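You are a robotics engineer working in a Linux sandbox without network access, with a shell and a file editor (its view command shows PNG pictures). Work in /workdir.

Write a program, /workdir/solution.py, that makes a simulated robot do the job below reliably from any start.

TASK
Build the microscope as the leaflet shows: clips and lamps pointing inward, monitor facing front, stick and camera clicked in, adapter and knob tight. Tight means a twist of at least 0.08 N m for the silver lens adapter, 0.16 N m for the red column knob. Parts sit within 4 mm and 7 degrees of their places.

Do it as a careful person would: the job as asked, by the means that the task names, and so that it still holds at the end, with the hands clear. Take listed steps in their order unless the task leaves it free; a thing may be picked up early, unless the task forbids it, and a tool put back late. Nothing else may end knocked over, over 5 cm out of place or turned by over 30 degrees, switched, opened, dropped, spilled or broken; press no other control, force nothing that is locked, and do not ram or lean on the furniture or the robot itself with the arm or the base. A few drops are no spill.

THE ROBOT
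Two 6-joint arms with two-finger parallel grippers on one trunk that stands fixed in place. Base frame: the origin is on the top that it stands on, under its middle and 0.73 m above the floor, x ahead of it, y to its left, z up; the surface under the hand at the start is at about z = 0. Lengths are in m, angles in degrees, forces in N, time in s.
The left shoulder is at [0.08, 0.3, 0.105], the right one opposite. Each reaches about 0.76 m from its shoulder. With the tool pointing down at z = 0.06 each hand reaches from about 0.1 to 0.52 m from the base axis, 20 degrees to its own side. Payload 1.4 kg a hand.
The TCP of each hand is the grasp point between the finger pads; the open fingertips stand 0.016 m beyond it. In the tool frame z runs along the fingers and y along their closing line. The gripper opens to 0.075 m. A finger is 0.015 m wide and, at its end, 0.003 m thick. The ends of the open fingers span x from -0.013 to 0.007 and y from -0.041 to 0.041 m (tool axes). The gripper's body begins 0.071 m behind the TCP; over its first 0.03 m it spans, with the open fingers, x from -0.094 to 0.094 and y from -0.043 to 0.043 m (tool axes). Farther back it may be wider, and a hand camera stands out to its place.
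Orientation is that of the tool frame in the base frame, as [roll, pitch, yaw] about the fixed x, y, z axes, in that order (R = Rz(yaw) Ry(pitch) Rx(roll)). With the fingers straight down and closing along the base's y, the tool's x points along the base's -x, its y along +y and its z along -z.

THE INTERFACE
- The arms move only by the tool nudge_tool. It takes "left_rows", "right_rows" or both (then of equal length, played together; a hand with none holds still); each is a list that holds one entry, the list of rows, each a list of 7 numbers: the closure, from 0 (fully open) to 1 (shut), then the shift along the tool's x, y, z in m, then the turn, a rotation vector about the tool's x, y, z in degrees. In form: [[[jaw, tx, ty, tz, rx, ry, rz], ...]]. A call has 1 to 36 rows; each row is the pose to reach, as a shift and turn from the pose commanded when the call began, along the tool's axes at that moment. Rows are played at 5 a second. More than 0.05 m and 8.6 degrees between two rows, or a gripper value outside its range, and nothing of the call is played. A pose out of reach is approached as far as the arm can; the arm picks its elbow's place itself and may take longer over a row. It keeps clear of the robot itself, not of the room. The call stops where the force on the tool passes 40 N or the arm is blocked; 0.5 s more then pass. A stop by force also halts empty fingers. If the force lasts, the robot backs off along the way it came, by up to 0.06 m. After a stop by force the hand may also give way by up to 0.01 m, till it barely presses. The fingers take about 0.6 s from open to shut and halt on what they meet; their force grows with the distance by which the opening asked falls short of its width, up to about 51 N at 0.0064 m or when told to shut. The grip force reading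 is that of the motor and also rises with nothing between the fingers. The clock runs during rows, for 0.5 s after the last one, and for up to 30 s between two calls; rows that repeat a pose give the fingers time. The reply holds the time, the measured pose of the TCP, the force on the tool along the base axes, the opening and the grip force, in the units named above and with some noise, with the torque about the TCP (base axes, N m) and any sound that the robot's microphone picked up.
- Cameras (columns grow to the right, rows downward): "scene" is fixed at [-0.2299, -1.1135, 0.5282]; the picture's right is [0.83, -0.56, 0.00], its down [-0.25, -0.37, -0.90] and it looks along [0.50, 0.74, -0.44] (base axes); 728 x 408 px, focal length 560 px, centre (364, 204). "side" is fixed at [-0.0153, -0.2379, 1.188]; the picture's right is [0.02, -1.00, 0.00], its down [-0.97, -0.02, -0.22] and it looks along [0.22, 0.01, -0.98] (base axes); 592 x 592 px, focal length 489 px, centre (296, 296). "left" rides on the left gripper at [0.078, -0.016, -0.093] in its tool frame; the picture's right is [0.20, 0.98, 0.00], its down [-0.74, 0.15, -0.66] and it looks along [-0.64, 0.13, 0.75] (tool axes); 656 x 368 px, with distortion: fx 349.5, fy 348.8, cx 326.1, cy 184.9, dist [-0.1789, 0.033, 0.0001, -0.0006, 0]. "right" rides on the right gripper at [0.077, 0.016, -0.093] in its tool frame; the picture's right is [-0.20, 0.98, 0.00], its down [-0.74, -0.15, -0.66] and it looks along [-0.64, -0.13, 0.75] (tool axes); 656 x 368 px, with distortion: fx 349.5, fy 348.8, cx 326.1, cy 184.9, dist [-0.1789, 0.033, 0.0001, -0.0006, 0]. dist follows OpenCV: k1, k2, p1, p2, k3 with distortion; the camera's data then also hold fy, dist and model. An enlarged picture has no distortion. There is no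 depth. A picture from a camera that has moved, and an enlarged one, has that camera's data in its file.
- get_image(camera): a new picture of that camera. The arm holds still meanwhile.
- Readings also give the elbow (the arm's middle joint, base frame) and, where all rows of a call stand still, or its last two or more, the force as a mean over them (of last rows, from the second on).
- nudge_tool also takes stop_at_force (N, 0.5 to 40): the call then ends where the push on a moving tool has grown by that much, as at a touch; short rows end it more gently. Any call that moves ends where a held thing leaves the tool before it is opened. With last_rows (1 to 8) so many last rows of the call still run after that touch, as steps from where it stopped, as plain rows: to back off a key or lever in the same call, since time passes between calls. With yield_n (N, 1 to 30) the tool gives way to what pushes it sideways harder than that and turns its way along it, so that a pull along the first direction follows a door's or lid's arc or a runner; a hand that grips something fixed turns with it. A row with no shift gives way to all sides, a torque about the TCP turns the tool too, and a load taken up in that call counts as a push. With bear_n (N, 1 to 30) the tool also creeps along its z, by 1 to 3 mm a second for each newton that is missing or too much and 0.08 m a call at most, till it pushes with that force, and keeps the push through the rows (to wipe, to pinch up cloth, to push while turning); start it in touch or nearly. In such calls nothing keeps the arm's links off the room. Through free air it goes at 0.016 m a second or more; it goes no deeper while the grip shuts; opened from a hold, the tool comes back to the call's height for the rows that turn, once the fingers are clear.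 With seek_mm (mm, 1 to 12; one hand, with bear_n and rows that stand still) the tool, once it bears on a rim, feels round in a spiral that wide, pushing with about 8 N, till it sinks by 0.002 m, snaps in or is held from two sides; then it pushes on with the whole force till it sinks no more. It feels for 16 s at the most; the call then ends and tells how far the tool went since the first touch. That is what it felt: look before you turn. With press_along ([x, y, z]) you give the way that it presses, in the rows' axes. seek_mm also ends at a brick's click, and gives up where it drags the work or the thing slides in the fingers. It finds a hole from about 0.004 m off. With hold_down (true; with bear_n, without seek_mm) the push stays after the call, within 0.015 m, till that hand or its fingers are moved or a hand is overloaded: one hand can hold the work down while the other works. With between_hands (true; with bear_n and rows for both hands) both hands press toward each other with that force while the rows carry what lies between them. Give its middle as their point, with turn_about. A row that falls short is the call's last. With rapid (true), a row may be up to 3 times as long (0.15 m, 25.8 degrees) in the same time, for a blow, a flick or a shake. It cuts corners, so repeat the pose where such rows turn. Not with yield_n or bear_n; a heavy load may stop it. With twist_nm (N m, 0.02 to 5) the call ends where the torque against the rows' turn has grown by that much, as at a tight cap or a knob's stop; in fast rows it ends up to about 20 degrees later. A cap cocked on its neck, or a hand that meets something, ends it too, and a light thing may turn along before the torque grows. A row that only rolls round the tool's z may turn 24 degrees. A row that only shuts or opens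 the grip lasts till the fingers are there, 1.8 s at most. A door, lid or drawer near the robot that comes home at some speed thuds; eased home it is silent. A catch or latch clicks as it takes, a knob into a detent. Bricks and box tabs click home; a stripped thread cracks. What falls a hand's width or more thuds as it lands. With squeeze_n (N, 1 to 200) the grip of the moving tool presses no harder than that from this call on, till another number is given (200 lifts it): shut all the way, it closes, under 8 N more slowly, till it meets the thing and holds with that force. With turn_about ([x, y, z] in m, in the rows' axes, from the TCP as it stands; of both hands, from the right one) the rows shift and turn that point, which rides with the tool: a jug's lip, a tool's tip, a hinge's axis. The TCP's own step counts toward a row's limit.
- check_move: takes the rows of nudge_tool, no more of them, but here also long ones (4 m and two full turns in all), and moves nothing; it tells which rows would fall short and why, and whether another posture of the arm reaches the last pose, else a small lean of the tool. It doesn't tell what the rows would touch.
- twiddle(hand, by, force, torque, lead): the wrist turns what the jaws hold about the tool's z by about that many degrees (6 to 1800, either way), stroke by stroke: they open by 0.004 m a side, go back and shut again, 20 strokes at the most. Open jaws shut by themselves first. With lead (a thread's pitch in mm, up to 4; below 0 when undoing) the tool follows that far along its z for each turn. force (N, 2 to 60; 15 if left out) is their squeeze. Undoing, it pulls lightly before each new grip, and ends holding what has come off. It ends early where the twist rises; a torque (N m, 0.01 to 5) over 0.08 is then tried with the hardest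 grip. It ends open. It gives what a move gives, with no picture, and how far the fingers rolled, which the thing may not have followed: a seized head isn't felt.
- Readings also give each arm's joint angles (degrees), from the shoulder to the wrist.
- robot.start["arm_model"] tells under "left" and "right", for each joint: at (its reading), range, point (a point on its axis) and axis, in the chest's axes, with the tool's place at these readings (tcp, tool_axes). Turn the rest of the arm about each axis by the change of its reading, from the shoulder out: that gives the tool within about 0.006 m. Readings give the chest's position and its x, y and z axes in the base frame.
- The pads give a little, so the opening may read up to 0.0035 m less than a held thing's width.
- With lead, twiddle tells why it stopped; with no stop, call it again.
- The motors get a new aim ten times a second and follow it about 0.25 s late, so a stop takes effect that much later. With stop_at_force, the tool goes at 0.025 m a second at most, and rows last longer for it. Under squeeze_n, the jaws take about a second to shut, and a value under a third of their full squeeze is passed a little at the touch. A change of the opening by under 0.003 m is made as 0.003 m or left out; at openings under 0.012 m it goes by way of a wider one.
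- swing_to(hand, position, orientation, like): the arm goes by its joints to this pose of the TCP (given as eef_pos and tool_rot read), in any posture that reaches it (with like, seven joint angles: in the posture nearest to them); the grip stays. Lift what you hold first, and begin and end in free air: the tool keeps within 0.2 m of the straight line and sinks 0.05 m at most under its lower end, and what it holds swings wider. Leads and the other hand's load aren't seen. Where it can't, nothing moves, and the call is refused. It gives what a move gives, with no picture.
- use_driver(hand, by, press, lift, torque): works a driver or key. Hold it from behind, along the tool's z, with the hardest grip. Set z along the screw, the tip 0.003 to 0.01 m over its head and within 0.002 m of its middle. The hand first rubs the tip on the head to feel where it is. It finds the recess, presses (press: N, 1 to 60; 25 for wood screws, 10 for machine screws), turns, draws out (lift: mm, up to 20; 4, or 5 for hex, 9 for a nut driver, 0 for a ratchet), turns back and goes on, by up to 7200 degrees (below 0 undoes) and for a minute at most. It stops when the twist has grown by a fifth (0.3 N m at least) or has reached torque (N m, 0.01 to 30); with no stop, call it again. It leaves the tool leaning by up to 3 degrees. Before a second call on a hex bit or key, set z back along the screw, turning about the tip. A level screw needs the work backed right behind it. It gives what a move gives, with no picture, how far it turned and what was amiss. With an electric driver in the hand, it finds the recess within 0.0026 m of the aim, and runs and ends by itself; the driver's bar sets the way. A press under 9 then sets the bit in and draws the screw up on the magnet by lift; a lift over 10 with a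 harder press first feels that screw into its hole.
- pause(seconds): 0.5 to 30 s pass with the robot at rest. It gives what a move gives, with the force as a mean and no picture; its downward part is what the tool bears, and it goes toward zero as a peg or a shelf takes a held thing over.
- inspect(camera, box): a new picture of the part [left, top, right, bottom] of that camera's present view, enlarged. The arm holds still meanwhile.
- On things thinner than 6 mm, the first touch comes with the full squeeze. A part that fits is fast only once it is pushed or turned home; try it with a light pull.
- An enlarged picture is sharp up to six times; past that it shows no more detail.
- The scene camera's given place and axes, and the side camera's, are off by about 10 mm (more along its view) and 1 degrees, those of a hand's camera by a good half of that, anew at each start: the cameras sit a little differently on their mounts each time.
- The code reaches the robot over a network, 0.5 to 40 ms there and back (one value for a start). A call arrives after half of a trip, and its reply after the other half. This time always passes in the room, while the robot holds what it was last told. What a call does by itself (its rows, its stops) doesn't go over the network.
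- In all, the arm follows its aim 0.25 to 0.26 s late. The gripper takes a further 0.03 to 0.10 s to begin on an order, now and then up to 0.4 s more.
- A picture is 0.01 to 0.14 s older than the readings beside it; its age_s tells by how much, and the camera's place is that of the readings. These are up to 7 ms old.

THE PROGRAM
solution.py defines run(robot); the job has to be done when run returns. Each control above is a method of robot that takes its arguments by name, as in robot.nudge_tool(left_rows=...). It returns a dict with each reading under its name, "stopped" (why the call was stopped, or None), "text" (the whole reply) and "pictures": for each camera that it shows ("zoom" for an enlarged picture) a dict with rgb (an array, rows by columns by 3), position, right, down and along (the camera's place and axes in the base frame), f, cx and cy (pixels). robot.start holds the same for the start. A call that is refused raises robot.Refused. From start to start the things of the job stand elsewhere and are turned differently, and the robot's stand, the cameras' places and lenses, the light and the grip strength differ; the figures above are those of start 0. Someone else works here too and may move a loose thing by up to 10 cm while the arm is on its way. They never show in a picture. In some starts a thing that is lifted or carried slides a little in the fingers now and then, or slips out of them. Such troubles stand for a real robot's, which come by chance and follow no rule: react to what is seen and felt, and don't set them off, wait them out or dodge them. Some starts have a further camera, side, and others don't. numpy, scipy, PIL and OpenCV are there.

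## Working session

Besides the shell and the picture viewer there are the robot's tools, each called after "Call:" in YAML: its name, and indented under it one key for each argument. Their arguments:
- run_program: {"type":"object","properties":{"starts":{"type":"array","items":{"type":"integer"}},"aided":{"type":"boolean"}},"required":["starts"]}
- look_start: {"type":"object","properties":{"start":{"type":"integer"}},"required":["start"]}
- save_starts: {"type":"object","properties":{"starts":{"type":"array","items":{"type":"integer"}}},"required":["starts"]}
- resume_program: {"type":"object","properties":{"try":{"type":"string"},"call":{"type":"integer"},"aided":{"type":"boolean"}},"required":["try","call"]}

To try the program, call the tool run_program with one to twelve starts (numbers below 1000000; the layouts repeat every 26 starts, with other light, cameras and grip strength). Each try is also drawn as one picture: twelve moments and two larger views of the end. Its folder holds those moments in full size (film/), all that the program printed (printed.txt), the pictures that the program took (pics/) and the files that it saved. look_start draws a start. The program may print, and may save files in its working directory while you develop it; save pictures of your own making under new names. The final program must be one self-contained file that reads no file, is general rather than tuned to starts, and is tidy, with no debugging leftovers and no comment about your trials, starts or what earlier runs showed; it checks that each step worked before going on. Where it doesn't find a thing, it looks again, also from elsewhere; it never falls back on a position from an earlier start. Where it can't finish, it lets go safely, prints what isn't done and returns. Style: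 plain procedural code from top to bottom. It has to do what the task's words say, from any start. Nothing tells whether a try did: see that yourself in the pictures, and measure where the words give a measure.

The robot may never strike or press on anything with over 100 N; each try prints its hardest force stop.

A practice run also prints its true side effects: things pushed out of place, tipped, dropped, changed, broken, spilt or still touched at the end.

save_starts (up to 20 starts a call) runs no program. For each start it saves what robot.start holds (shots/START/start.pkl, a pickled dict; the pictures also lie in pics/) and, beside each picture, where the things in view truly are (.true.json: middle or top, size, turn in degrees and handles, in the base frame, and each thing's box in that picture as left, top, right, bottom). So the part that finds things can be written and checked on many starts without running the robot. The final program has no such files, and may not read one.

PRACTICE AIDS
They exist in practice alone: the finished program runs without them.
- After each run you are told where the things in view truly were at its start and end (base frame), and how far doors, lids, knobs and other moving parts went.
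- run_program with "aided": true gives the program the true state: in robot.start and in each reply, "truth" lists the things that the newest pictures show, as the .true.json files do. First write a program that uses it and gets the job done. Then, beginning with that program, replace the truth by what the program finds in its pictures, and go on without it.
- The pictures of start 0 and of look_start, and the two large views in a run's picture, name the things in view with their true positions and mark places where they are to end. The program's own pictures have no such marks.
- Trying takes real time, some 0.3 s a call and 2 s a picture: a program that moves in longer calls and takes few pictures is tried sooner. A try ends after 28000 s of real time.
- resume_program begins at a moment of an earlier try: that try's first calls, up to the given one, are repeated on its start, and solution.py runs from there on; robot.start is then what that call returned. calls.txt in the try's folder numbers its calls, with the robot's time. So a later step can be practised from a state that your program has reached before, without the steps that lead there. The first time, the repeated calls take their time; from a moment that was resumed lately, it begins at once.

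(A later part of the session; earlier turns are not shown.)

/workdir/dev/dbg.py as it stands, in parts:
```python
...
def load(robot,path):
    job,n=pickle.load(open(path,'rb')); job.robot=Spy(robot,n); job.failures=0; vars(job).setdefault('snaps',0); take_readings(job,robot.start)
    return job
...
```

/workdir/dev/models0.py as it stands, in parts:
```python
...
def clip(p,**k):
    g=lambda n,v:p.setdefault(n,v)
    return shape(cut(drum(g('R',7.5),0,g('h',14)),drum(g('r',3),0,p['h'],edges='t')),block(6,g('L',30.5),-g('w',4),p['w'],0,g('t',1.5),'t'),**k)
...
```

View /workdir/runs/034_start12/film.png

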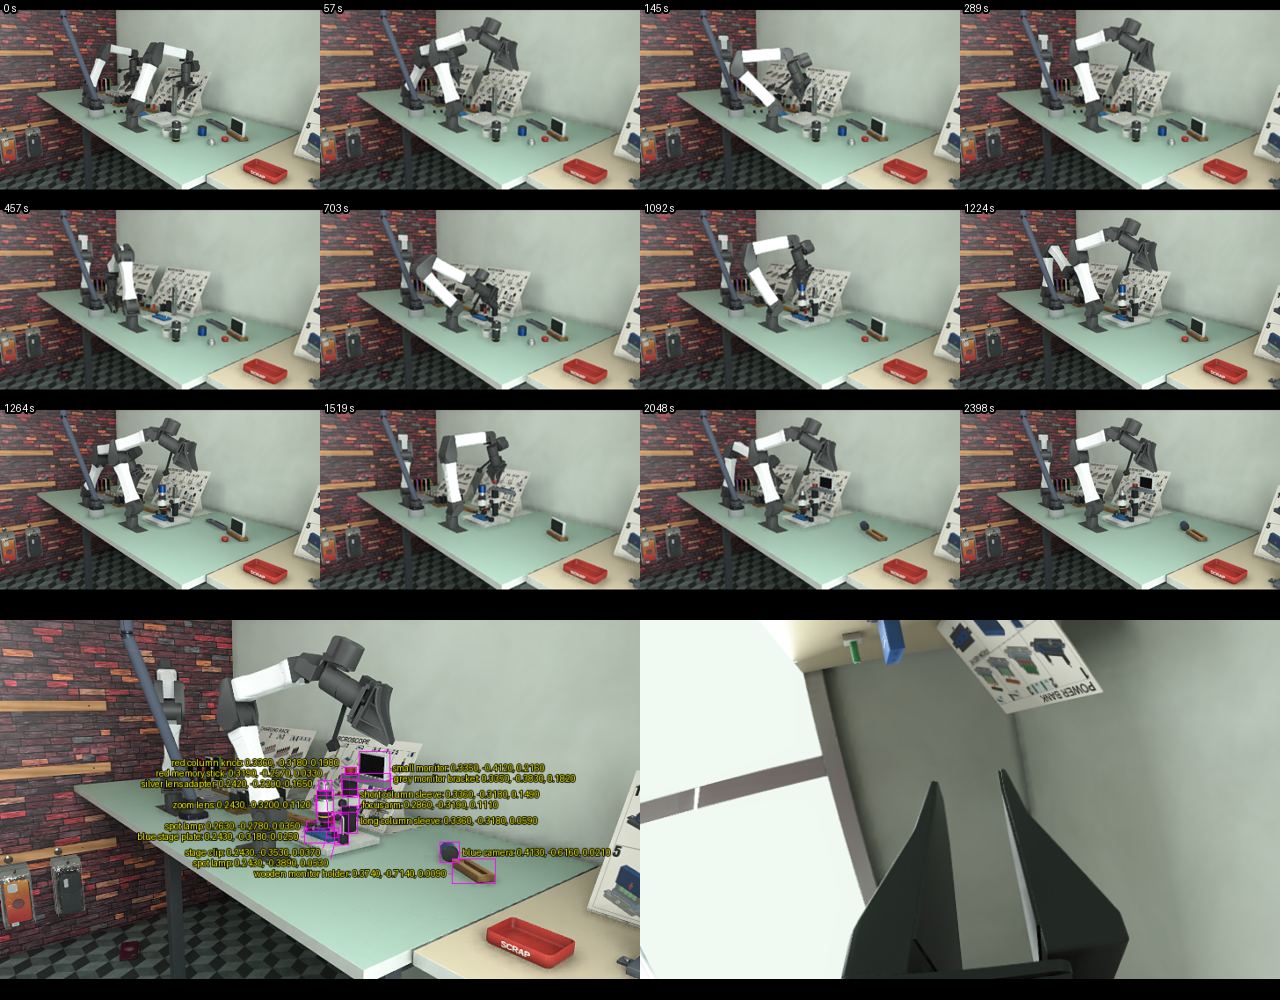

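```bash
cd /workdir; sed -n 222,254p runs/034_start12/log.txt | tr -s ' '| cut -c1-150 | grep -v " base "; echo; sed -n 440,530p runs/034_start12/log.txt | tr -s ' ' | cut -c1-170 | grep -v "File\|^ *raise\|^ *\^"
```

```text
===== lamp 593.6 873
[320] saved before5
 [320] PLAN second lamp 0.00 r+0
 [322] r second lamp 0.52 d=[-5.1 1.5 -1.8 0. 0.2 0. ] err=[-1.9 0.3 -1.7] tilt=[0.2 0.2] yaw=1.2
 [324] r second lamp 0.70 d=[ 0.4 0.3 -0.4 0.1 -0. -0.2] err=[-1.5 0.6 -2.1] tilt=[0.2 0.1] yaw=1.0
 [333] r second lamp 0.64 d=[-1.4 -0.2 -1.7 0. -0.3 -0. ] err=[ 0.5 -0.2 -1.5] tilt=[-0.5 -0.1] yaw=0.3
 [333] r second lamp 0.64 d=[-1.2 -0.1 -1.9 0. -0.7 -0. ] err=[ 0.7 -0.2 -1.7] tilt=[-0.9 -0.2] yaw=0.3
 [333] load True [ 1.5 -0.2 1.7 -0. -0.3 0. ]
 [333] close_on r tool [317.35 -11.05 39.2 ] q [ 44. 36. -12. -24. -0. 38.] F [-1.8, -1.1, -0.7] M [-0.01, 0.0, -0.03] open 21.1 t 609.0
 [336] r holder 0.56 d=[-3.7 2.5 -2.2 0.3 0.2 -2. ] 
 [336] r holder 0.10 d=[ -3.8 1.7 -14.4 12.7 0.2 -1.6] 
 [337] r second lamp 0.68 d=[ 0.2 -0.2 -0.1 0. 0.3 -0. ] err=[-0.5 -1. -1.4] tilt=[-0.2 -0.1] yaw=0.4
 [337] r second lamp 0.69 d=[ 0.3 -0.2 -0.2 0.1 0.4 -0. ] err=[-0.4 -1. -1.5] tilt=[-0.1 -0.1] yaw=0.4
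 [337] load True [ 1.2 -0.2 1.8 -0. -0. 0. ]
[337] saved held5
 [339] r second lamp 0.50 d=[-3.1 -0.2 -1.2 -0. -0.4 0. ] err=[ 0.7 -0.7 1.3] tilt=[-0.9 -1.3] yaw=0.2
 [339] r second lamp 0.51 d=[-3. -0.2 -1.3 -0.1 -0.8 0. ] err=[ 0.7 -0.7 1.2] tilt=[-0.9 -1.8] yaw=0.2
 [339] load True [ 0. -0.2 0. 0. -0. -0. ]
 [344] r second lamp 0.61 d=[ 0.3 -0. -0.8 -0.1 -0.2 -0. ] err=[ 0.2 -0.6 0.7] tilt=[-0. -0.] yaw=-0.1
 [344] r second lamp 0.70 d=[ 1. -0.3 -2.7 0.1 2.1 0. ] err=[ 0.4 0. -1.2] tilt=[0.2 2.3] yaw=-0.0
 [344] load True [-0.3 -0. 0.8 0.1 -0.2 0. ]
 [347] wiped [-0.5 -0.2 5.3 0. 0.4 -1. ] [-2.7, 1.3, -1.8] q [ -16. -14. 45. -30. 1. -105.]
 [348] engage True [ -0.2 1.1 -10.3 0.4 0.7 -1.1]
 [349] to -1.5 [ 0.3 0.2 1.5 0.2 0.6 -1.3] [-1.0, -0.2, 6.5]
 [350] slide_home True [ 0.1 0.1 1.3 0.2 0.3 -1.4]
 [355] r second lamp 0.75 d=[ 0.4 -0.6 -0. 0.1 0. -0.5] err=[ 1. 0.5 -0.8] tilt=[ 0. -0.] yaw=0.5
 [355] r second lamp 0.83 d=[ 0.9 -0.8 -1. -0. -0.2 -1.6] err=[ 1.2 1. -1.8] tilt=[-0.1 -0.3] yaw=-0.6
 [355] on parent second lamp [ 0.4 -0.6 -0. 0.1 0. -0.5]
 [355] GAP second lamp 0.23 err=[ 0. -0.4 0. ] tilt=[0. 0.] yaw=0.9
===== long sleeve 636.3 948

 [592] twist 0.138 [-1.5 -1.2 -3.7 -1.2 0. 24.8] [1.0, -0.9, 14.0]
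 [593] twist 0.186 [-1.9 -1.2 -3.4 -0.8 0.4 17. ] [0.1, -0.8, 14.5]
 [594] twist 0.202 [-2.5 -0.7 -3.8 -0.8 0.5 9. ] [0.3, -2.2, 13.8]
 [595] twist 0.174 [-2.9 -0.2 -3.8 -0.3 0.5 1. ] [0.6, -1.6, 13.4]
 [596] twist 0.198 [-2.3 -0.3 -3.4 -0. 0.6 -7.3] [1.2, -2.1, 14.0]
 [597] twist 0.165 [ -2.7 0.1 -2.6 0.2 0.4 -15.2] [2.2, -0.8, 12.7]
 [598] twist 0.235 [ -2.5 0.6 -4.2 0.5 1.1 -23. ] [-0.6, -1.7, 11.9]
 [598] screw True [ -2.5 0.6 -4.2 0.5 1.1 -23. ]
 [602] r lens 0.55 d=[ 1.6 -3.4 2. -0.2 -0.1 0.1] err=[ 2.2 -0.2 2.6] tilt=[-2. -0.] yaw=0.0
 [603] r adapter 0.41 d=[ 0.1 0.4 -0.8 -0.2 -0. 0. ] err=[-0.2 -0.2 1.7] tilt=[-2.2 -0.1] yaw=0.0
 [603] r adapter 0.46 d=[-0.4 -0.3 -1.7 0.2 0.3 -0.1] err=[ 0.6 -0.6 0.9] tilt=[-2. 0.3] yaw=0.0
 [603] on parent adapter [ 0.1 0.4 -0.8 -0.2 -0. 0. ]
 [603] GAP adapter 0.29 err=[-3.1 -0.9 0.4] tilt=[-1.8 0. ] yaw=0.0
===== camera 1036.2 1703
[603] saved before10
 [603] PLAN camera 0.03 r+24
 [606] r camera 0.68 d=[-0.3 0.9 -2. 0.3 -0. -0. ] err=[-0.5 -1.3 -1.8] tilt=[ 0.2 -0.3] yaw=0.0
 [608] r camera 0.73 d=[-0.2 -0. -0.2 0. 0.1 0. ] err=[-0.6 -1.4 -2. ] tilt=[ 0.2 -0.3] yaw=0.0
 [614] r camera 0.66 d=[-0.1 -0.7 1.2 -0.2 0.1 -0. ] err=[-0.7 -1.3 -1.4] tilt=[ 0.2 -0.3] yaw=0.0
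 [614] r camera 0.66 d=[-0.1 -0.8 1.2 -0.2 0.1 -0. ] err=[-0.7 -1.3 -1.4] tilt=[ 0.2 -0.3] yaw=0.0
 [614] load True [-1.1 -0. -0.8 0.1 -0.2 -0. ]
 [614] close_on r tool [ 262.71 -594.82 20.98] q [-55. 13. 26. -62. 3. 5.] F [0.3, 0.8, 0.6] M [-0.06, -0.02, -0.01] open 41.1 t 1050.2
 [616] r camera 0.75 d=[-0.1 0. 0.1 -0. 0.1 -0. ] err=[-1.3 -0.8 -0.4] tilt=[ 0.7 -1. ] yaw=0.0
 [616] r camera 0.75 d=[-0.1 0. 0.1 -0. 0.1 -0. ] err=[-1.3 -0.8 -0.4] tilt=[ 0.7 -1. ] yaw=0.0
 [616] load True [-1.1 -0. -1. 0.1 -0.3 -0. ]
[616] saved held10
 [618] r camera 0.75 d=[-0.2 0.5 -4.5 1.4 -0.2 -0. ] err=[ 1.4 -0.6 0.6] tilt=[-1.6 0.5] yaw=0.0
 [618] load True [ 0.8 -0.3 3.2 -0.2 1.1 0.1]
 [619] r adapter 0.70 d=[ 0.6 -1.7 2.3 0. -0.2 0.1] err=[-1.7 -0.9 2.8] tilt=[-1.7 -0.2] yaw=0.0
 [627] r camera 0.74 d=[-0.4 0.2 -0.3 0. -0.2 -0. ] err=[ 0.6 -0.9 0.8] tilt=[-1.3 -0. ] yaw=0.0
 [627] r camera 0.74 d=[-0.4 0.3 -0.3 0.1 -0.2 -0. ] err=[ 0.6 -0.9 0.8] tilt=[-1.3 -0. ] yaw=0.0
 [627] load True [ 1.1 -0.5 3.3 -0.1 1.1 0.1]
 [628] r adapter 0.67 d=[ 0.3 -1.6 2.4 0. -0.1 0. ] err=[-1.7 -1.2 2.9] tilt=[-1.7 -0. ] yaw=0.0
 [630] wiped [-3.1 1.1 7.9 -0. 1. -0.5] [-2.2, -0.3, -3.2] q [-11. -30. 19. -13. -10. -23.]
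 [633] wiped [-2.2 0.4 6.4 -0.3 0.6 -0.8] [-0.9, 1.1, -0.6] q [-11. -30. 19. -14. -10. -23.]
 [636] wiped [-4.7 0.2 6.3 0.1 0.9 -0.9] [-0.4, -1.2, 2.9] q [-11. -30. 19. -13. -10. -23.]
 [638] engage False [-3.4 -0.7 -1.4 -0.4 0.9 -1. ]
 [640] to 12.5 [-3.4 1.1 13.1 -0.4 0.8 -0.7] [-1.1, -1.1, -4.8]
 [641] r camera 0.75 d=[-0.2 0.1 -0.3 -0. -0.2 -0. ] err=[ 0.3 -1. 0.8] tilt=[-1. 0.4] yaw=0.0
 [641] load True [ 1.4 -0.3 3.6 -0.2 1.1 0.1]
 [642] r adapter 0.70 d=[ 0.4 -1.6 2.1 0.1 -0. 0. ] err=[-1.7 -1.2 2.6] tilt=[-1.7 -0. ] yaw=0.0
 [647] r camera 0.76 d=[-0.4 -0.4 0.4 -0. -0.2 -0. ] err=[ 1.5 -1. 1.1] tilt=[-1.7 -0.1] yaw=0.0
 [647] load True [ 0.8 -0.5 3.4 -0.2 1.1 0.1]
 [648] r adapter 0.64 d=[-0.4 -1.5 2.2 0. 0. -0. ] err=[-1.7 -1.9 2.7] tilt=[-1.8 0. ] yaw=0.0
 [650] wiped [-5.3 2.6 6.5 0.6 1. -1.3] [-1.4, -1.0, 1.3] q [-11. -30. 19. -13. -11. -23.]
 [653] wiped [-3.6 2.1 6.2 0.6 0.4 -1.1] [-2.8, 0.2, 1.1] q [-12. -30. 19. -14. -11. -23.]
 [656] wiped [-2.4 1.2 4.7 0.7 0.8 -1.3] [-1.4, -1.3, 0.2] q [-12. -29. 19. -14. -11. -23.]
 [657] engage True [ 0.2 -0.6 -7.5 1. 2. -1.5]
 [658] press 10 r tool [ 234.62 -323.05 195.77] q [-12. -28. 20. -14. -11. -23.] F [1.3, 1.2, 7.8] M [-0.05, -0.17, -0.03] open 40.8 t 1111.8
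 [659] press 14 r tool [ 234.18 -322.74 193.82] q [-12. -28. 20. -14. -11. -23.] F [1.6, -0.5, 12.4] M [-0.03, -0.19, 0.02] open 40.8 t 1113.1
 [660] press 18 r tool [ 233.3 -323.36 192.27] q [-12. -28. 20. -13. -11. -23.] F [0.6, 1.4, 14.4] M [-0.06, -0.22, -0.03] open 40.8 t 1114.4
 [661] heard: snap
 [661] press 22 r tool [ 233.22 -323.45 190.86] q [-12. -28. 21. -14. -11. -23.] F [-1.6, 0.0, 19.1] M [-0.13, -0.59, 0.01] open 40.8 t 1115.7
 [661] click_in True
 [665] r adapter 0.80 d=[-1.1 -1.4 1.5 -0.2 0. -0.1] err=[-0.5 -1.6 2. ] tilt=[-1.9 0. ] yaw=0.0
 [666] r camera 0.76 d=[-0.2 -1. -0.3 0.4 -0.4 -0. ] err=[ 1. -1.6 0.9] tilt=[-1.5 -0.3] yaw=0.0
 [666] on parent camera [-0.2 -1. -0.3 0.4 -0.4 -0. ]
 [666] GAP camera 0.34 err=[-1.6 -0.9 -0.3] tilt=[-1.8 0. ] yaw=0.0
 [666] clear_view right ('second clip',) 0.83
 [668] r second clip 0.48 d=[-0.6 2.1 0.4 0.2 0.1 0.1] err=[ 0.2 -0.7 0.4] tilt=[-0.2 -0.1] yaw=5.0
 [668] tongue (-6.0, 'err=[ 0.2 -0.7 0.3] tilt=[-0.2 -0.1] yaw=-1.0')
 [668] CLIP second clip -5.9 true err=[-1.9 -1.3 -0. ] tilt=[0. 0.] yaw=4.9
 [673] l second clip 0.79 d=[ 0. -0. 0.3 -0. -0. -0. ] err=[-1.9 -1.3 0.3] tilt=[0. 0.] yaw=-1.0
 [675] l second clip 0.72 d=[ 0. -0.1 0.3 -0. -0. -0. ] err=[-2. -1.4 0.6] tilt=[0. 0.] yaw=-1.0
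 [680] l second clip 0.00 d=[ 0. 0. 0. 0. -0. 0.] err=[-2.6 -2. 1. ] tilt=[0. 0.2] yaw=-3.1
 [680] tongue (164.1, 'err=[-2.6 -2. 0.8] tilt=[0. 0.2] yaw=161.0')
 [681] l second clip 0.76 d=[-0.1 -0. -0.2 -0. 0.1 -0. ] err=[-2.6 -2.2 0.8] tilt=[0. 0.3] yaw=161.0
 [681] load True [ 0.1 0. 0.2 0. -0.1 0. ]
 [681] close_on l tool [ 241.02 -269.87 47.47] q [-68. 44. -16. -77. 24. 21.] F [0.0, 1.6, 1.4] M [0.06, 0.02, -0.01] open 13.8 t 1154.5
[688] turned second clip
 [688] clear_view left ('second clip',) 0.82
 [690] l second clip 0.21 d=[ 0. 1.9 1.4 0.2 -0.1 0.1] err=[-1.2 -1.2 1.4] tilt=[-0.2 0.1] yaw=99.0
 [690] tongue (-99.6, 'err=[-1.2 -1.1 1.4] tilt=[-0.2 0.1] yaw=-0.6')
 [690] CLIP second clip -99.5 true err=[-3.1 -1.2 -0. ] tilt=[0. 0.] yaw=98.9
[690] >> Straightening the second clip: there is no room to take it.
 turn_clip(job, name, goal @ at(yaw=turn - np.clip(turn, -60, 60)))
 ~~~~~~~~~^^^^^^^^^^^^^^^^^^^^^^^^^^^^^^^^^^^^^^^^^^^^^^^^^^^^^^^^^
 def g(*a,**k): r=f0(*a,**k); f(r,*a,**k); return r
 ~~^^^^^^^^

 [690] - l tool [ 212.71 -215.23 108.65] q [-76. 45. -42. -31. -15. -36.] F [2.4, -7.4, 2.2] M [0.03, 0.04, -0.05] open 30.9 t 1196.4
 [690] - r tool [ 166.07 -611.73 315.92] q [-70. -23. 9. -48. -0. -0.] F [0.6, -0.4, 1.6] M [0.04, 0.01, -0.04] open 57.8 t 1196.4
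[690] saved trouble690
sleeve [ 336. -320. 59.] yaw -90.0 tilt 0 | sleeve [ 397. -141. 23.] yaw -76.0 tilt 0
 [691] clear_view left ('second clip',) 0.83
 [693] l second clip 0.29 d=[-0.5 3.5 1.7 0.4 -0. 0.2] err=[ 0.4 -0.6 1.7] tilt=[-0.4 0. ] yaw=99.1
 [693] tongue (-99.3, 'err=[ 0.5 -0.5 1.7] tilt=[-0.4 0. ] yaw=-0.2')
```

```bash
cd /workdir; sed -n 764,1002p runs/034_start12/log.txt | tr -s ' ' | cut -c1-170 | grep -v "File\|^ *raise\|^ *\^\|twist\|~~" | awk '/===== monitor/{p=1} p||/heard|stopped|force|block/' | head -120
```

```text
===== monitor 1843.5 3224
[1063] saved before14
 [1063] PLAN monitor 1.10 r+36_
 [1066] r monitor 0.34 d=[-0.1 0.6 -1.6 0.1 0.2 -0.6] err=[ 0.1 1.9 -1.9] tilt=[ 0.2 -0.2] yaw=-0.9
 [1068] r monitor 0.34 d=[ 0.1 1.6 -1.1 0.1 0.1 -0.2] err=[ 0.8 3.3 -3. ] tilt=[ 0.3 -0.3] yaw=-1.1
 [1073] r monitor 0.42 d=[ 0.3 -3.1 -0.4 -0.6 -0. -0.5] err=[-0.2 1.2 -4.2] tilt=[0.4 0.1] yaw=-0.9
 [1073] r monitor 0.43 d=[-0.2 -7.3 -0.6 -1.1 0.1 -0.1] err=[-2.4 -2.4 -4.4] tilt=[0.7 0.6] yaw=-0.5
 [1073] load True [-1.7 0.3 1.8 0.3 -0.6 0.4]
 [1073] close_on r tool [ 380.25 -709.05 71.74] q [-45. 53. -48. -20. 33. 64.] F [2.0, -1.1, 1.4] M [0.06, 0.03, -0.02] open 13.4 t 1872.5
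 [1076] r stand 0.74 d=[-2.1 2.1 -2.9 0.3 -0. -1. ] 
 [1076] r stand 0.23 d=[-3.2 -0. -0.2 -0.1 -1. 0.5] 
 [1077] r monitor 0.55 d=[ 0.1 -3.4 0.2 -0.6 -0.1 -0.1] err=[-1. -1.6 -3.4] tilt=[ 0.9 -0.2] yaw=-0.5
 [1077] r monitor 0.56 d=[ 0.1 -3.7 0.1 -0.5 -0.1 -0.1] err=[-1.1 -1.8 -3.6] tilt=[ 0.8 -0.3] yaw=-0.5
 [1077] load True [-0. 0. 0. 0. -0. 0.2]
 [1079] r monitor 0.36 d=[-0.2 2.2 -0.2 1. 0. 0.1] err=[-2.6 -0.5 -1.2] tilt=[2.5 0. ] yaw=0.1
 [1079] r monitor 0.36 d=[-0.1 3. -0.2 1.2 0. 0. ] err=[-3.4 -0.4 -1.1] tilt=[2.7 0. ] yaw=0.0
 [1079] load True [ 0.9 -0.1 -0.4 -0. 1. -0.1]
 [1085] PLAN monitor 0.65 r+0>l+96
 [1087] r monitor 0.72 d=[ 3.9 1.9 0.7 0. 0.1 -0.4] err=[-1. -0.5 0.7] tilt=[0. 0.1] yaw=-0.4
 [1089] r monitor 0.60 d=[-0.3 -0.4 -0.8 0.1 0. -0. ] err=[-0.6 -0.8 -0. ] tilt=[0.1 0.1] yaw=-0.4
 [1092] r monitor 0.62 d=[ 0.3 0.6 -0.3 0.2 -0.1 0.1] err=[-0.7 0.6 -0.3] tilt=[-0. -0.1] yaw=-0.4
 [1092] r monitor 0.62 d=[ 0.3 0.6 -0.4 0.2 -0.1 0.1] err=[-0.7 0.6 -0.4] tilt=[ 0. -0.1] yaw=-0.4
 [1092] load True [ 0.3 0.1 0.3 -0.1 0.2 -0.1]
 [1092] close_on r tool [ 356.56 -526.63 73.03] q [-33. 33. -15. -18. 0. -33.] F [0.1, -1.1, 1.6] M [0.03, -0.05, -0.02] open 13.4 t 1898.8
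 [1094] r monitor 0.42 d=[ 0.2 0.2 -0.2 0. -0.1 0.1] err=[-1.5 0.3 -0.1] tilt=[ 0.6 -0.4] yaw=-0.4
 [1094] r monitor 0.42 d=[ 0.2 0.2 -0.3 0. -0.1 0.1] err=[-1.5 0.3 -0.2] tilt=[ 0.6 -0.4] yaw=-0.4
 [1094] load True [ 0.5 0. 0.5 -0.1 0.3 -0.1]
 [1096] r monitor 0.57 d=[ 0.8 -0.6 -1.9 -0.1 -0.5 0. ] err=[ 4. 30.7 15.7] tilt=[ -7.6 -43.8] yaw=-24.5
 [1096] r monitor 0.58 d=[ 0.7 -0.7 -2.5 0.1 -0.4 0.1] err=[ 4. 31.1 15.2] tilt=[ -7.5 -43.9] yaw=-24.4
 [1096] load True [-0. 0.2 2.4 -0.5 0.2 -0. ]
 [1099] l monitor 0.73 d=[ 1.3 -0.2 0.2 -0.1 -0.1 2.2] err=[ 6.1 30.7 16.3] tilt=[ -7.7 -43.8] yaw=-21.9
 [1101] l monitor 0.70 d=[ 2.3 -0.3 -0. -0. -0. 2.3] err=[ 8.3 31. 17.1] tilt=[ -7.8 -43.8] yaw=-20.1
 [1108] l monitor 0.31 d=[-0.3 0.5 1.1 0.2 -0. -0.2] err=[ 7.2 31.1 16.9] tilt=[ -7.6 -44.1] yaw=-22.5
 [1108] l monitor 0.35 d=[-0.2 -2.2 4.8 -5. -0.1 -0.4] err=[ 8.2 26.7 17.6] tilt=[-10.3 -40.8] yaw=-22.7
 [1108] load True [-1.3 -0.2 -0.2 0.2 0.2 0. ]
 [1108] close_on l tool [347.63 -32.46 234.87] q [-52. -3. 11. -65. 2. 35.] F [0.9, 0.3, -0.8] M [-0.09, 0.18, -0.19] open 13.9 t 1922.9
 [1111] l monitor 0.41 d=[-0.2 -1.9 1.6 -0.6 -0.1 -0.3] err=[ 7.3 28.8 16.4] tilt=[ -7.9 -43.8] yaw=-24.8
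 [1111] l monitor 0.43 d=[-0.1 -2.5 2.2 -1. -0.2 -0.3] err=[ 7.6 28. 16.4] tilt=[ -8.1 -43.6] yaw=-24.9
 [1111] load True [-2.2 -0. 1.3 0.3 -0.4 0. ]
 [1112] PLAN monitor 0.00 l+96
[1112] saved held14
 [1114] l monitor 0.00 d=[-0. 0. -0. -0. 0. 0.] err=[-0.4 -0.8 1.3] tilt=[-0.4 -2.6] yaw=1.0
 [1114] l monitor 0.00 d=[-0. 0. -0. -0. 0. 0.] err=[-0.4 -0.8 1.3] tilt=[-0.4 -2.6] yaw=1.0
 [1114] load False [-2.2 -0. 1.3 0.3 -0.4 0. ]
 [1115] l bracket 0.48 d=[ 1.2 -0.2 -0.4 -0.3 -0. -0.8] err=[-2.8 -2.7 0.4] tilt=[ 0.3 -2.5] yaw=1.1
[1122] >> Fitting the monitor: the hand does not get to its place.
 insert(arm, step, seats[costs[:, 0].argmin()])
 def g(*a,**k): f(*a,**k); return f0(*a,**k)
 goal = line_up(arm, step, seat, attempt > 1)
 glide(arm, over @ inv(arm.load.pose), within=1.2)

 [1122] monitor l tool [ 333.34 -368.03 233.2 ] q [ -61. 59. -50. -102. 29. -3.] F [-0.8, 3.9, -2.7] M [0.01, -0.08, -0.11] open 13.6 t 1941.4
 [1122] - r tool [ 169.38 -613.41 305.78] q [-70. -22. 9. -48. -1. 0.] F [-0.4, -0.2, -0.4] M [0.04, 0.02, 0.0] open 29.6 t 1941.4
[1122] saved trouble1122
bracket [ 334. -384. 183.] yaw -92.0 tilt 1 | monitor [ 333. -415. 223.] yaw -91.0 tilt 4
 [1123] PLAN monitor 0.00 l+96
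[1123] saved held14
 [1125] l monitor 0.00 d=[ 0. 0. 0. 0. -0. -0.] err=[0.2 0.4 2.2] tilt=[ 0.4 -3.2] yaw=0.8
 [1125] l monitor 0.00 d=[ 0. 0. 0. 0. -0. -0.] err=[0.2 0.4 2.2] tilt=[ 0.4 -3.2] yaw=0.8
 [1125] load False [-2.2 -0. 1.3 0.3 -0.4 0. ]
 [1126] l bracket 0.48 d=[ 0.3 1.4 1. 0. 0. -1. ] err=[-0.1 -1. 1.8] tilt=[-0. -2.5] yaw=-0.1
 [1134] l monitor 0.00 d=[ 0. 0. -0. -0. 0. -0.] err=[ 2.8 -0.2 2. ] tilt=[-0.2 -2.2] yaw=0.8
 [1134] l monitor 0.00 d=[ 0. 0. -0. -0. 0. -0.] err=[ 2.8 -0.2 2. ] tilt=[-0.2 -2.2] yaw=0.8
 [1134] load False [-2.2 -0. 1.3 0.3 -0.4 0. ]
 [1135] l bracket 0.54 d=[-1.6 1. -1.4 -0.2 -0.2 -0.6] err=[-1.6 1. -0.5] tilt=[ 0.2 -2.3] yaw=1.3
 [1143] l monitor 0.00 d=[ 0. 0. 0. -0. 0. -0.] err=[ 2.2 -0.4 1.3] tilt=[ 0.3 -2.1] yaw=0.6
 [1143] l monitor 0.00 d=[ 0. 0. 0. -0. 0. -0.] err=[ 2.2 -0.4 1.3] tilt=[ 0.3 -2.1] yaw=0.6
 [1143] load False [-2.2 -0. 1.3 0.3 -0.4 0. ]
 [1144] l bracket 0.70 d=[-0.6 2.9 -0.6 0.1 -0.1 -1. ] err=[ 1.4 -0. 1.2] tilt=[-0.1 -2.4] yaw=-0.1
 [1146] wiped [-3.9 2.5 18.6 1.3 0.9 -0.5] [-3.3, 5.4, 0.1] q [ -61. 58. -51. -100. 30. -3.]
 [1149] heard: pop
 [1149] wiped [-2.1 3.6 15.8 1.5 0.9 -0.1] [-5.2, 8.1, 0.3] q [ -61. 59. -51. -100. 30. -3.]
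 [1150] engage True [-2.3 2.8 -3.7 2. 1.2 -0.1]
 [1151] stopped in row 3 (left hand): the force on the tool changed by as much as was asked; the commanded pose now lies on the row's line, as far along as the tool got s
 [1151] to -1.5 [-1.6 3.5 18.1 1.4 0.9 0.3] [-0.4, 0.0, -0.2]
 [1153] wiped [-0.2 1. 0.8 1.9 0.9 -0.1] [-1.6, -0.1, 1.5] q [ -61. 59. -49. -102. 30. -3.]
 [1154] stopped in row 1 (left hand): the force on the tool changed by as much as was asked; the commanded pose now lies on the row's line, as far along as the tool got s
 [1154] to -1.5 [ 0.7 0.5 3.5 1.5 0.7 -0. ] [0.3, -0.9, 2.0]
 [1155] slide_home True [ 0.4 0.9 0.7 1.8 1. -0.1]
 [1159] l bracket 0.44 d=[-1.8 3.2 0.9 -0.1 -0.2 -0.4] err=[ 1.7 -0.9 3.8] tilt=[ 0.1 -2.3] yaw=0.5
 [1160] l monitor 0.00 d=[-0. 0. -0. 0. -0. 0.] err=[ 3.1 -0.7 -0.9] tilt=[ 0.1 -2.3] yaw=0.5
 [1160] l monitor 0.00 d=[-0. 0. -0. 0. -0. 0.] err=[ 3.1 -0.7 -0.9] tilt=[ 0.1 -2.3] yaw=0.5
 [1160] on parent monitor None
 [1160] clear_view left ('monitor', 'bracket') 0.29
 [1162] l bracket 0.59 d=[-0.3 1. 0.8 -0.6 -0.2 -0.6] err=[-0.6 -2.4 3.7] tilt=[ 0.6 -2.3] yaw=0.3
 [1163] l monitor 0.69 d=[-0. 0.3 -0.2 -0.6 -0.8 -0.5] err=[ 0.5 -1.9 -1.2] tilt=[-0.2 -1.7] yaw=-0.2
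 [1163] l monitor 0.69 d=[-0.1 0.4 -0.1 -0.6 -0.9 -0.5] err=[ 0.5 -1.9 -1.1] tilt=[-0.2 -1.7] yaw=-0.2
 [1163] on parent monitor [-0. 0.3 -0.2 -0.6 -0.8 -0.5]
 [1163] GAP monitor 0.22 err=[ 0.4 -2.5 -2.3] tilt=[-0. -2.5] yaw=0.9
 [1163] clear_view left ('second clip',) 0.83
 [1165] l second clip 0.39 d=[-0.7 1.5 -1.5 0.1 0.1 0. ] err=[ 0.4 -1.4 -1.5] tilt=[-0.1 -0.1] yaw=98.9
 [1165] tongue None
 [1167] clear_view right ('second clip',) 0.83
 [1169] r second clip 0.44 d=[-1. 1. -0.2 0.1 0.1 -0. ] err=[-0.1 -1.2 -0.2] tilt=[-0.1 -0.1] yaw=98.9
 [1169] tongue None
 [1170] clear_view left ('second clip',) 0.83
 [1173] l second clip 0.30 d=[-0.7 1. 0.3 0.1 0. 0.1] err=[-0.2 -1.5 0.3] tilt=[-0.1 -0. ] yaw=99.0
 [1173] tongue (-99.4, 'err=[-0.1 -1.5 0.3] tilt=[-0.1 -0.1] yaw=-0.5')
 [1173] CLIP second clip -99.3 true err=[-1.1 -2.2 -0. ] tilt=[0. 0.] yaw=98.9
```

```bash
cd /workdir; ls runs/034_start12/fits | grep "^06[78]"; python3 - <<'E'
import cv2,numpy as np,glob
fs=sorted(glob.glob('runs/034_start12/fits/06[78]*clip.jpg'))[:4]
ims=[cv2.resize(cv2.imread(f),(656,368)) for f in fs]
while len(ims)<4: ims.append(ims[0]*0)
cv2.imwrite('tmp/a.png',np.vstack([np.hstack(ims[:2]),np.hstack(ims[2:])]))
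E
```

```text
0673_second_clip.jpg
0675_second_clip.jpg
0680_second_clip.jpg
0681_second_clip.jpg
```

View /workdir/tmp/a.png

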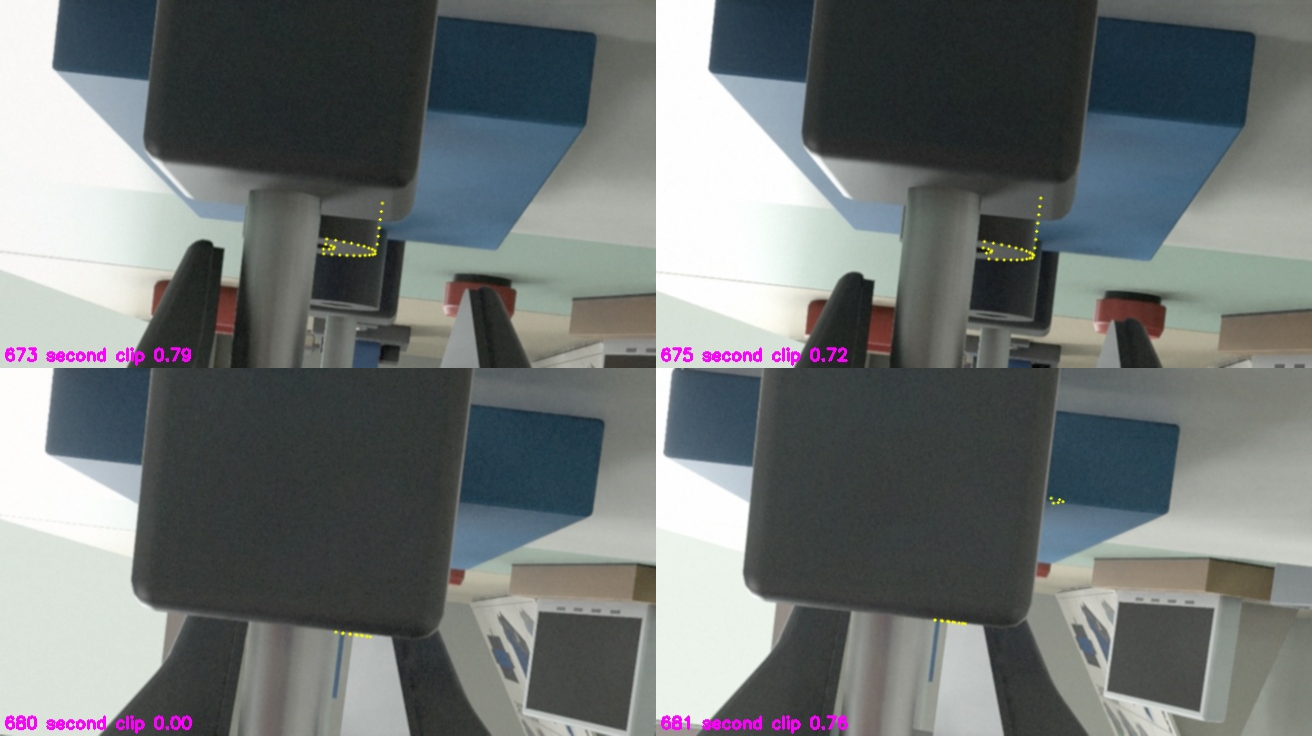

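```bash
cd /workdir/dev; cat calls.py; python3 - <<'E'
import pickle,numpy as np
for run,lo,hi in (('034_start12',1112,1152),('034_start14',932,950)):
  L=pickle.load(open(f'/workdir/runs/{run}/log.pkl','rb'))
  print(run)
  for n,k,kw,r in L:
    if lo<=n<=hi and k=='nudge_tool':
        h='left' if 'left_rows' in kw else 'right'; rows=np.array(kw[h+'_rows'][0])
        print(n,h[0],len(rows),(rows[-1,1:]*[1000,1000,1000,1,1,1]).round(1),'->',(np.array(r[h+'_eef_pos'])*1000).round(1),r[h+'_tool_rot'],r[h+'_contact_force'],r[h+'_wrist_torque'],r[h+'_joint angles'],[l for l in r['text'].split('\n') if 'reach' in l or 'block' in l or 'clear' in l])
E
```

```text
"""calls.py run lo hi keys...: raw calls with truth"""
import pickle,sys,numpy as np
run=sys.argv[1]; lo,hi=int(sys.argv[2]),int(sys.argv[3]); L=pickle.load(open(f'/workdir/runs/{run}/log.pkl','rb'))
for n,k,kw,r in L:
    if lo<=n<=hi:
        h='left' if 'left_rows' in kw or kw.get('camera')=='left' else 'right'
        if k=='nudge_tool':
            rows=np.array(kw[h+'_rows'][0]); print(n,h[0],len(rows),'rows last',(rows[-1]*[1,1000,1000,1000,1,1,1]).round(1),'pos',(np.array(r[h+'_eef_pos'])*1000).round(1),r[h+'_tool_rot'],'F',r[h+'_contact_force'],'op',r[h+'_opening'],r.get('stopped') or '',r.get('heard') or '','t',r['time_s'])
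        else: print(n,k)
        s=' | '.join(f"{t['name'].split()[-1]} {(np.array(t['centre'])*1000).round(1)} y{t['yaw']:.0f} t{t['tilt']}" for key in sys.argv[4:] for t in r.get('truth') or [] if key in t['name'])
        if s: print('      ',s)
034_start12
1112 r 24 [-175.3 -237.3 -453.7   25.3 -105.9  -11.4] -> [ 177.9 -611.6  304.2] [174.4, 59.7, 105.1] [1.3, -1.0, 0.6] [0.02, -0.03, -0.01] [-70.5, -21.8, 0.0, 99.1, 42.9, 88.2, 2.2] []
1113 l 20 [-238.9  -94.   213.6   24.2  -45.   -23.6] -> [ 338.9 -364.9  259.5] [8.5, 84.7, -80.3] [-1.3, 4.0, 0.0] [0.01, -0.01, 0.08] [61.0, 57.6, 0.0, 38.5, -12.0, 62.3, 2.0] []
1116 l 1 [ 4.  -5.9  0.9  1.4 -0.1 -0.8] -> [ 330.3 -366.9  256.7] [-1.7, 84.9, -92.2] [2.0, -1.9, 2.0] [0.08, 0.0, 0.03] [61.3, 57.6, 0.0, 38.9, -12.3, 61.0, 3.0] []
1117 l 1 [ 1.   4.1 -1.5 -0.3 -0.2  0.2] -> [ 331.5 -367.   253.1] [-3.5, 84.9, -94.0] [0.5, 0.9, 0.6] [0.11, -0.03, 0.0] [61.3, 57.7, 0.0, 39.5, -13.0, 61.0, 3.1] []
1118 l 1 [-0.4  0.6  0.4 -0.3 -0.1  0.7] -> [ 331.8 -367.4  247.6] [-3.4, 85.2, -93.7] [1.2, -1.9, 0.8] [0.15, 0.01, -0.02] [61.3, 57.7, 0.0, 40.5, -13.7, 61.1, 2.9] []
1119 l 1 [-3.3 -0.5 -0.4  0.3  0.  -0.3] -> [ 331.7 -367.3  247.3] [-3.4, 85.2, -93.8] [-0.9, 0.5, -1.3] [0.02, -0.05, 0.02] [61.3, 57.7, 0.0, 40.5, -13.7, 61.0, 2.9] []
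1120 l 1 [-6.  -0.3  0.3  0.  -0.5  0. ] -> [ 331.8 -367.2  247.4] [-4.2, 85.2, -94.6] [-2.5, 3.8, -2.9] [-0.01, -0.12, 0.02] [61.2, 57.7, 0.0, 40.5, -13.6, 61.0, 3.0] []
1121 l 1 [-5.9 -0.1  0.3  0.  -0.5  0.4] -> [ 332.5 -366.7  248.2] [-5.0, 85.5, -95.3] [2.1, -1.9, -1.1] [0.02, -0.04, -0.09] [61.2, 57.7, 0.0, 40.0, -12.9, 61.0, 2.9] []
1122 l 1 [-5.1 -3.3  2.   0.3 -0.9  0.3] -> [ 331.8 -367.2  248.3] [-5.4, 85.5, -95.7] [-0.8, 3.9, -2.7] [0.01, -0.08, -0.11] [61.3, 57.7, 0.0, 40.0, -12.9, 61.1, 2.9] []
1124 l 2 [ 1.2  2.2 -0.9 -1.4  0.3  0.9] -> [ 332.2 -367.6  248.1] [-0.8, 85.4, -90.8] [2.5, -4.0, 0.1] [0.06, 0.04, -0.03] [61.3, 57.7, 0.0, 40.1, -13.1, 61.4, 2.6] []
1127 l 1 [-10.4   2.1  -2.5   1.   -0.5  -0.2] -> [ 332.6 -366.7  249.8] [-2.4, 85.6, -92.5] [-1.5, 3.5, -4.0] [-0.11, -0.04, -0.05] [61.2, 57.7, 0.0, 39.6, -12.3, 61.2, 2.6] []
1128 l 1 [-7.  -0.7  0.4  0.5 -1.1  0.4] -> [ 334.  -365.4  260.2] [2.9, 84.5, -87.4] [-3.8, 5.2, -4.6] [0.08, -0.05, 0.11] [61.0, 57.7, 0.0, 38.4, -12.5, 60.8, 2.8] []
1129 l 1 [ 5.6 -3.7  1.3  0.4  0.5  0.2] -> [ 330.1 -366.8  259.5] [8.0, 83.6, -83.2] [0.9, -2.5, -0.7] [0.03, 0.03, 0.05] [61.2, 57.7, 0.0, 39.4, -14.3, 60.2, 2.7] []
1130 l 1 [ 6.9  6.1 -1.7 -1.   1.2 -0.5] -> [ 331.9 -365.2  261.4] [5.8, 84.2, -85.3] [0.8, -1.3, -2.6] [0.01, -0.03, 0.05] [61.0, 57.6, 0.0, 38.4, -12.7, 60.1, 2.7] []
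1131 l 1 [ 8.8 -2.5  1.4 -0.1  0.8 -0.5] -> [ 329.2 -366.9  258.6] [5.4, 84.3, -85.8] [-1.0, 2.5, -1.4] [-0.06, -0.05, -0.02] [61.3, 57.7, 0.0, 38.9, -13.2, 60.2, 2.7] []
1132 l 1 [-1.6  4.6 -1.7 -0.6 -0.   0. ] -> [ 330.6 -366.3  259.3] [5.8, 84.3, -85.2] [1.7, -1.7, -0.3] [0.02, 0.03, -0.06] [61.2, 57.6, 0.0, 38.9, -13.1, 60.3, 2.7] []
1133 l 1 [ 2.1  0.4 -0.2 -0.2  0.3 -0.3] -> [ 331.2 -366.   258.9] [5.3, 84.3, -85.7] [1.1, 0.0, -1.4] [-0.01, -0.02, -0.03] [61.1, 57.7, 0.0, 38.9, -13.1, 60.3, 2.7] []
1136 l 1 [-9.3 -0.6 -3.  -0.6 -1.3 -0.2] -> [ 332.2 -364.9  258.7] [0.7, 83.9, -89.6] [4.4, -8.7, 1.4] [0.04, -0.01, -0.04] [61.1, 56.7, 0.0, 41.3, -15.0, 61.0, 3.3] []
1137 l 1 [ 4.9  0.3 -0.9 -0.   0.6  0.4] -> [ 331.8 -364.3  257.5] [1.7, 83.8, -88.6] [4.0, -7.5, 0.8] [-0.01, 0.08, -0.03] [61.1, 56.4, 0.0, 42.1, -15.6, 61.0, 3.3] []
1138 l 1 [ 0.8  0.2  0.2 -0.   0.4 -0.1] -> [ 332.6 -364.2  256.9] [2.1, 83.9, -88.2] [-1.7, 0.2, -1.8] [-0.1, 0.01, -0.05] [61.1, 56.4, 0.0, 42.1, -15.5, 61.0, 3.2] []
1139 l 1 [ 3.  -0.7 -0.8  0.   0.6 -0.3] -> [ 331.2 -364.3  257.8] [2.0, 83.8, -88.3] [3.5, -7.2, 0.9] [-0.09, -0.01, -0.03] [61.2, 56.4, 0.0, 42.1, -15.5, 61.0, 3.2] []
1140 l 1 [ 7.2  1.   0.7  0.   0.7 -0.3] -> [ 331.5 -364.6  256.8] [2.2, 84.1, -88.1] [3.4, -3.5, -1.4] [-0.06, 0.01, -0.05] [61.2, 56.4, 0.0, 42.0, -15.1, 61.0, 3.1] []
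1141 l 1 [ 2.7  0.1 -1.1 -0.1  0.4 -0.2] -> [ 331.1 -364.4  256.3] [1.1, 84.3, -89.2] [-1.4, 1.0, -0.3] [-0.13, -0.05, -0.03] [61.2, 56.4, 0.0, 41.9, -14.9, 61.1, 3.1] []
1142 l 1 [ 3.2  0.8  0.  -0.   0.2 -0.1] -> [ 332.2 -364.2  256.1] [0.8, 84.3, -89.4] [-0.7, 1.5, -1.5] [-0.12, -0.01, -0.01] [61.1, 56.4, 0.0, 41.9, -14.8, 61.1, 3.1] []
1145 l 4 [-2.7 -0.   1.6  1.  -0.9  0.8] -> [ 333.  -363.3  257.9] [2.8, 84.7, -87.6] [-6.8, 8.8, -2.6] [-0.07, 0.03, 0.03] [61.0, 56.6, 0.0, 40.8, -13.5, 60.7, 2.7] []
1146 l 18 [31.7 -0.5 -2.6  0.9  5.5 -4. ] -> [ 331.4 -363.6  254.9] [-7.6, 85.8, -98.7] [-3.3, 5.4, 0.1] [-0.23, -0.06, 0.03] [60.9, 57.3, 0.0, 39.0, -11.1, 59.9, 3.0] []
1147 l 4 [54.3 -3.6 -5.1 -0.8  8.4 -5. ] -> [ 330.1 -364.   250.2] [-11.1, 86.0, -102.3] [3.9, -7.6, 5.7] [-0.52, 0.01, -0.02] [61.1, 57.1, 0.0, 40.2, -11.8, 59.9, 3.0] []
1148 l 4 [-62.4  -6.9  -5.5   0.3  -9.3   5.5] -> [ 331.5 -363.   254.7] [-4.8, 85.3, -95.9] [5.6, -9.9, 3.5] [-0.17, 0.03, 0.06] [60.9, 56.8, 0.0, 40.5, -12.7, 60.0, 3.1] []
1149 l 18 [12.3  7.1  2.4  0.4  0.9 -0.6] -> [ 334.8 -363.9  252.3] [-7.1, 86.0, -97.8] [-5.2, 8.1, 0.3] [-0.06, -0.09, 0.07] [60.7, 57.8, 0.0, 38.3, -10.7, 60.2, 2.8] []
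1150 l 4 [53.3 -2.3 -6.4 -1.2  8.6 -5. ] -> [ 332.9 -364.1  250.2] [-13.1, 86.5, -103.8] [2.9, -3.8, 5.6] [-0.07, -0.06, -0.02] [60.9, 57.8, 0.0, 38.5, -10.2, 60.3, 2.8] []
1151 l 6 [-77.4 -11.2  -8.7   0.4 -12.4   7.2] -> [ 333.  -362.7  254.5] [-7.0, 85.9, -97.3] [-0.4, 0.0, -0.2] [0.06, 0.01, 0.04] [60.9, 56.7, 0.0, 40.1, -11.5, 60.7, 2.8] []
1152 l 4 [59.5 -0.8 -4.8 -0.2  8.3 -4.6] -> [ 334.  -362.4  251.1] [-9.3, 86.3, -99.7] [0.1, 1.2, 3.9] [0.01, 0.01, 0.03] [60.8, 56.8, 0.0, 40.4, -11.3, 60.5, 2.7] []
034_start14
934 l 1 [10.5 -2.1  3.1 -1.1  0.6 -0.2] -> [ 343.8 -362.7  238. ] [45.7, 86.4, -44.9] [-0.2, -0.3, 2.1] [0.05, -0.01, 0.01] [60.1, 58.8, 0.0, 38.4, -10.1, 59.5, -1.1] []
935 l 1 [-4.3 -1.3 -1.9  0.1  0.3 -0.2] -> [ 343.3 -362.9  237.3] [45.9, 86.4, -44.6] [3.7, -6.1, 1.7] [-0.06, -0.01, -0.05] [60.2, 58.7, 0.0, 38.8, -10.3, 59.6, -1.1] []
936 l 1 [ 1.4  1.6 -1.7  0.2  0.3 -0.2] -> [ 343.9 -362.6  236.5] [45.8, 86.4, -44.8] [1.9, -1.4, 0.2] [-0.09, -0.08, 0.03] [60.1, 58.7, 0.0, 38.9, -10.5, 59.5, -1.1] []
937 l 1 [-0.1 -2.2  0.7  0.2  0.2 -0.1] -> [ 343.6 -362.9  235.5] [44.9, 86.2, -45.7] [4.1, -8.0, 2.5] [-0.08, -0.02, 0.0] [60.2, 58.6, 0.0, 39.5, -11.2, 59.6, -1.1] []
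940 l 1 [ 8.4  0.3 -0.6  2.3  0.5 -0.6] -> [ 342.1 -360.7  234.5] [46.9, 86.7, -45.4] [-5.1, 9.3, -1.4] [0.04, -0.08, 0.08] [59.7, 58.8, 0.0, 38.9, -10.3, 57.4, -1.0] []
941 l 1 [-4.1 -1.2  1.6  0.7 -0.6  0.4] -> [ 342.5 -362.7  233.1] [49.7, 87.0, -43.2] [-6.9, 11.7, -1.6] [-0.09, -0.06, 0.02] [59.7, 60.3, 0.0, 36.0, -8.6, 56.8, -1.0] []
942 l 1 [-5.7 -4.3  1.   0.3 -0.8  0.4] -> [ 339.6 -363.5  234.1] [48.7, 87.0, -44.4] [2.5, -4.2, 1.4] [0.04, -0.05, 0.03] [59.9, 60.2, 0.0, 36.0, -8.6, 56.8, -1.0] []
943 l 1 [-1.2  3.6 -1.9 -0.3 -0.5  0.3] -> [ 340.8 -363.4  228.1] [50.5, 87.2, -42.7] [-0.3, 1.1, -0.7] [-0.01, -0.07, -0.02] [59.8, 60.3, 0.0, 37.0, -9.4, 56.6, -1.0] []
944 l 1 [-6.3  0.  -0.4 -0.1 -0.6  0.4] -> [ 341.7 -363.2  227.9] [49.1, 87.2, -44.0] [1.1, -1.2, -0.2] [0.03, -0.08, 0.01] [59.7, 60.3, 0.0, 37.1, -9.6, 56.6, -0.9] []
945 l 1 [-6.3 -2.7  0.6  0.3 -0.5  0.3] -> [ 340.6 -363.5  228.5] [49.0, 87.2, -44.3] [1.9, -2.7, -0.8] [-0.07, -0.1, 0.05] [59.8, 60.2, 0.0, 37.1, -9.6, 56.5, -0.9] []
946 l 1 [-6.8  2.5 -1.1 -0.7 -0.6  0.4] -> [ 341.4 -363.1  228.7] [45.2, 87.2, -47.8] [4.3, -7.8, -0.2] [0.06, -0.05, -0.03] [59.8, 60.1, 0.0, 37.3, -9.8, 56.8, -0.7] []
948 l 2 [-6.8  3.1 -1.6 -1.6  0.4  0.3] -> [ 341.4 -363.5  229.6] [46.5, 87.3, -46.1] [7.8, -13.8, -1.0] [-0.12, -0.03, -0.13] [59.9, 59.9, 0.0, 37.4, -9.6, 57.4, -0.8] []
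```

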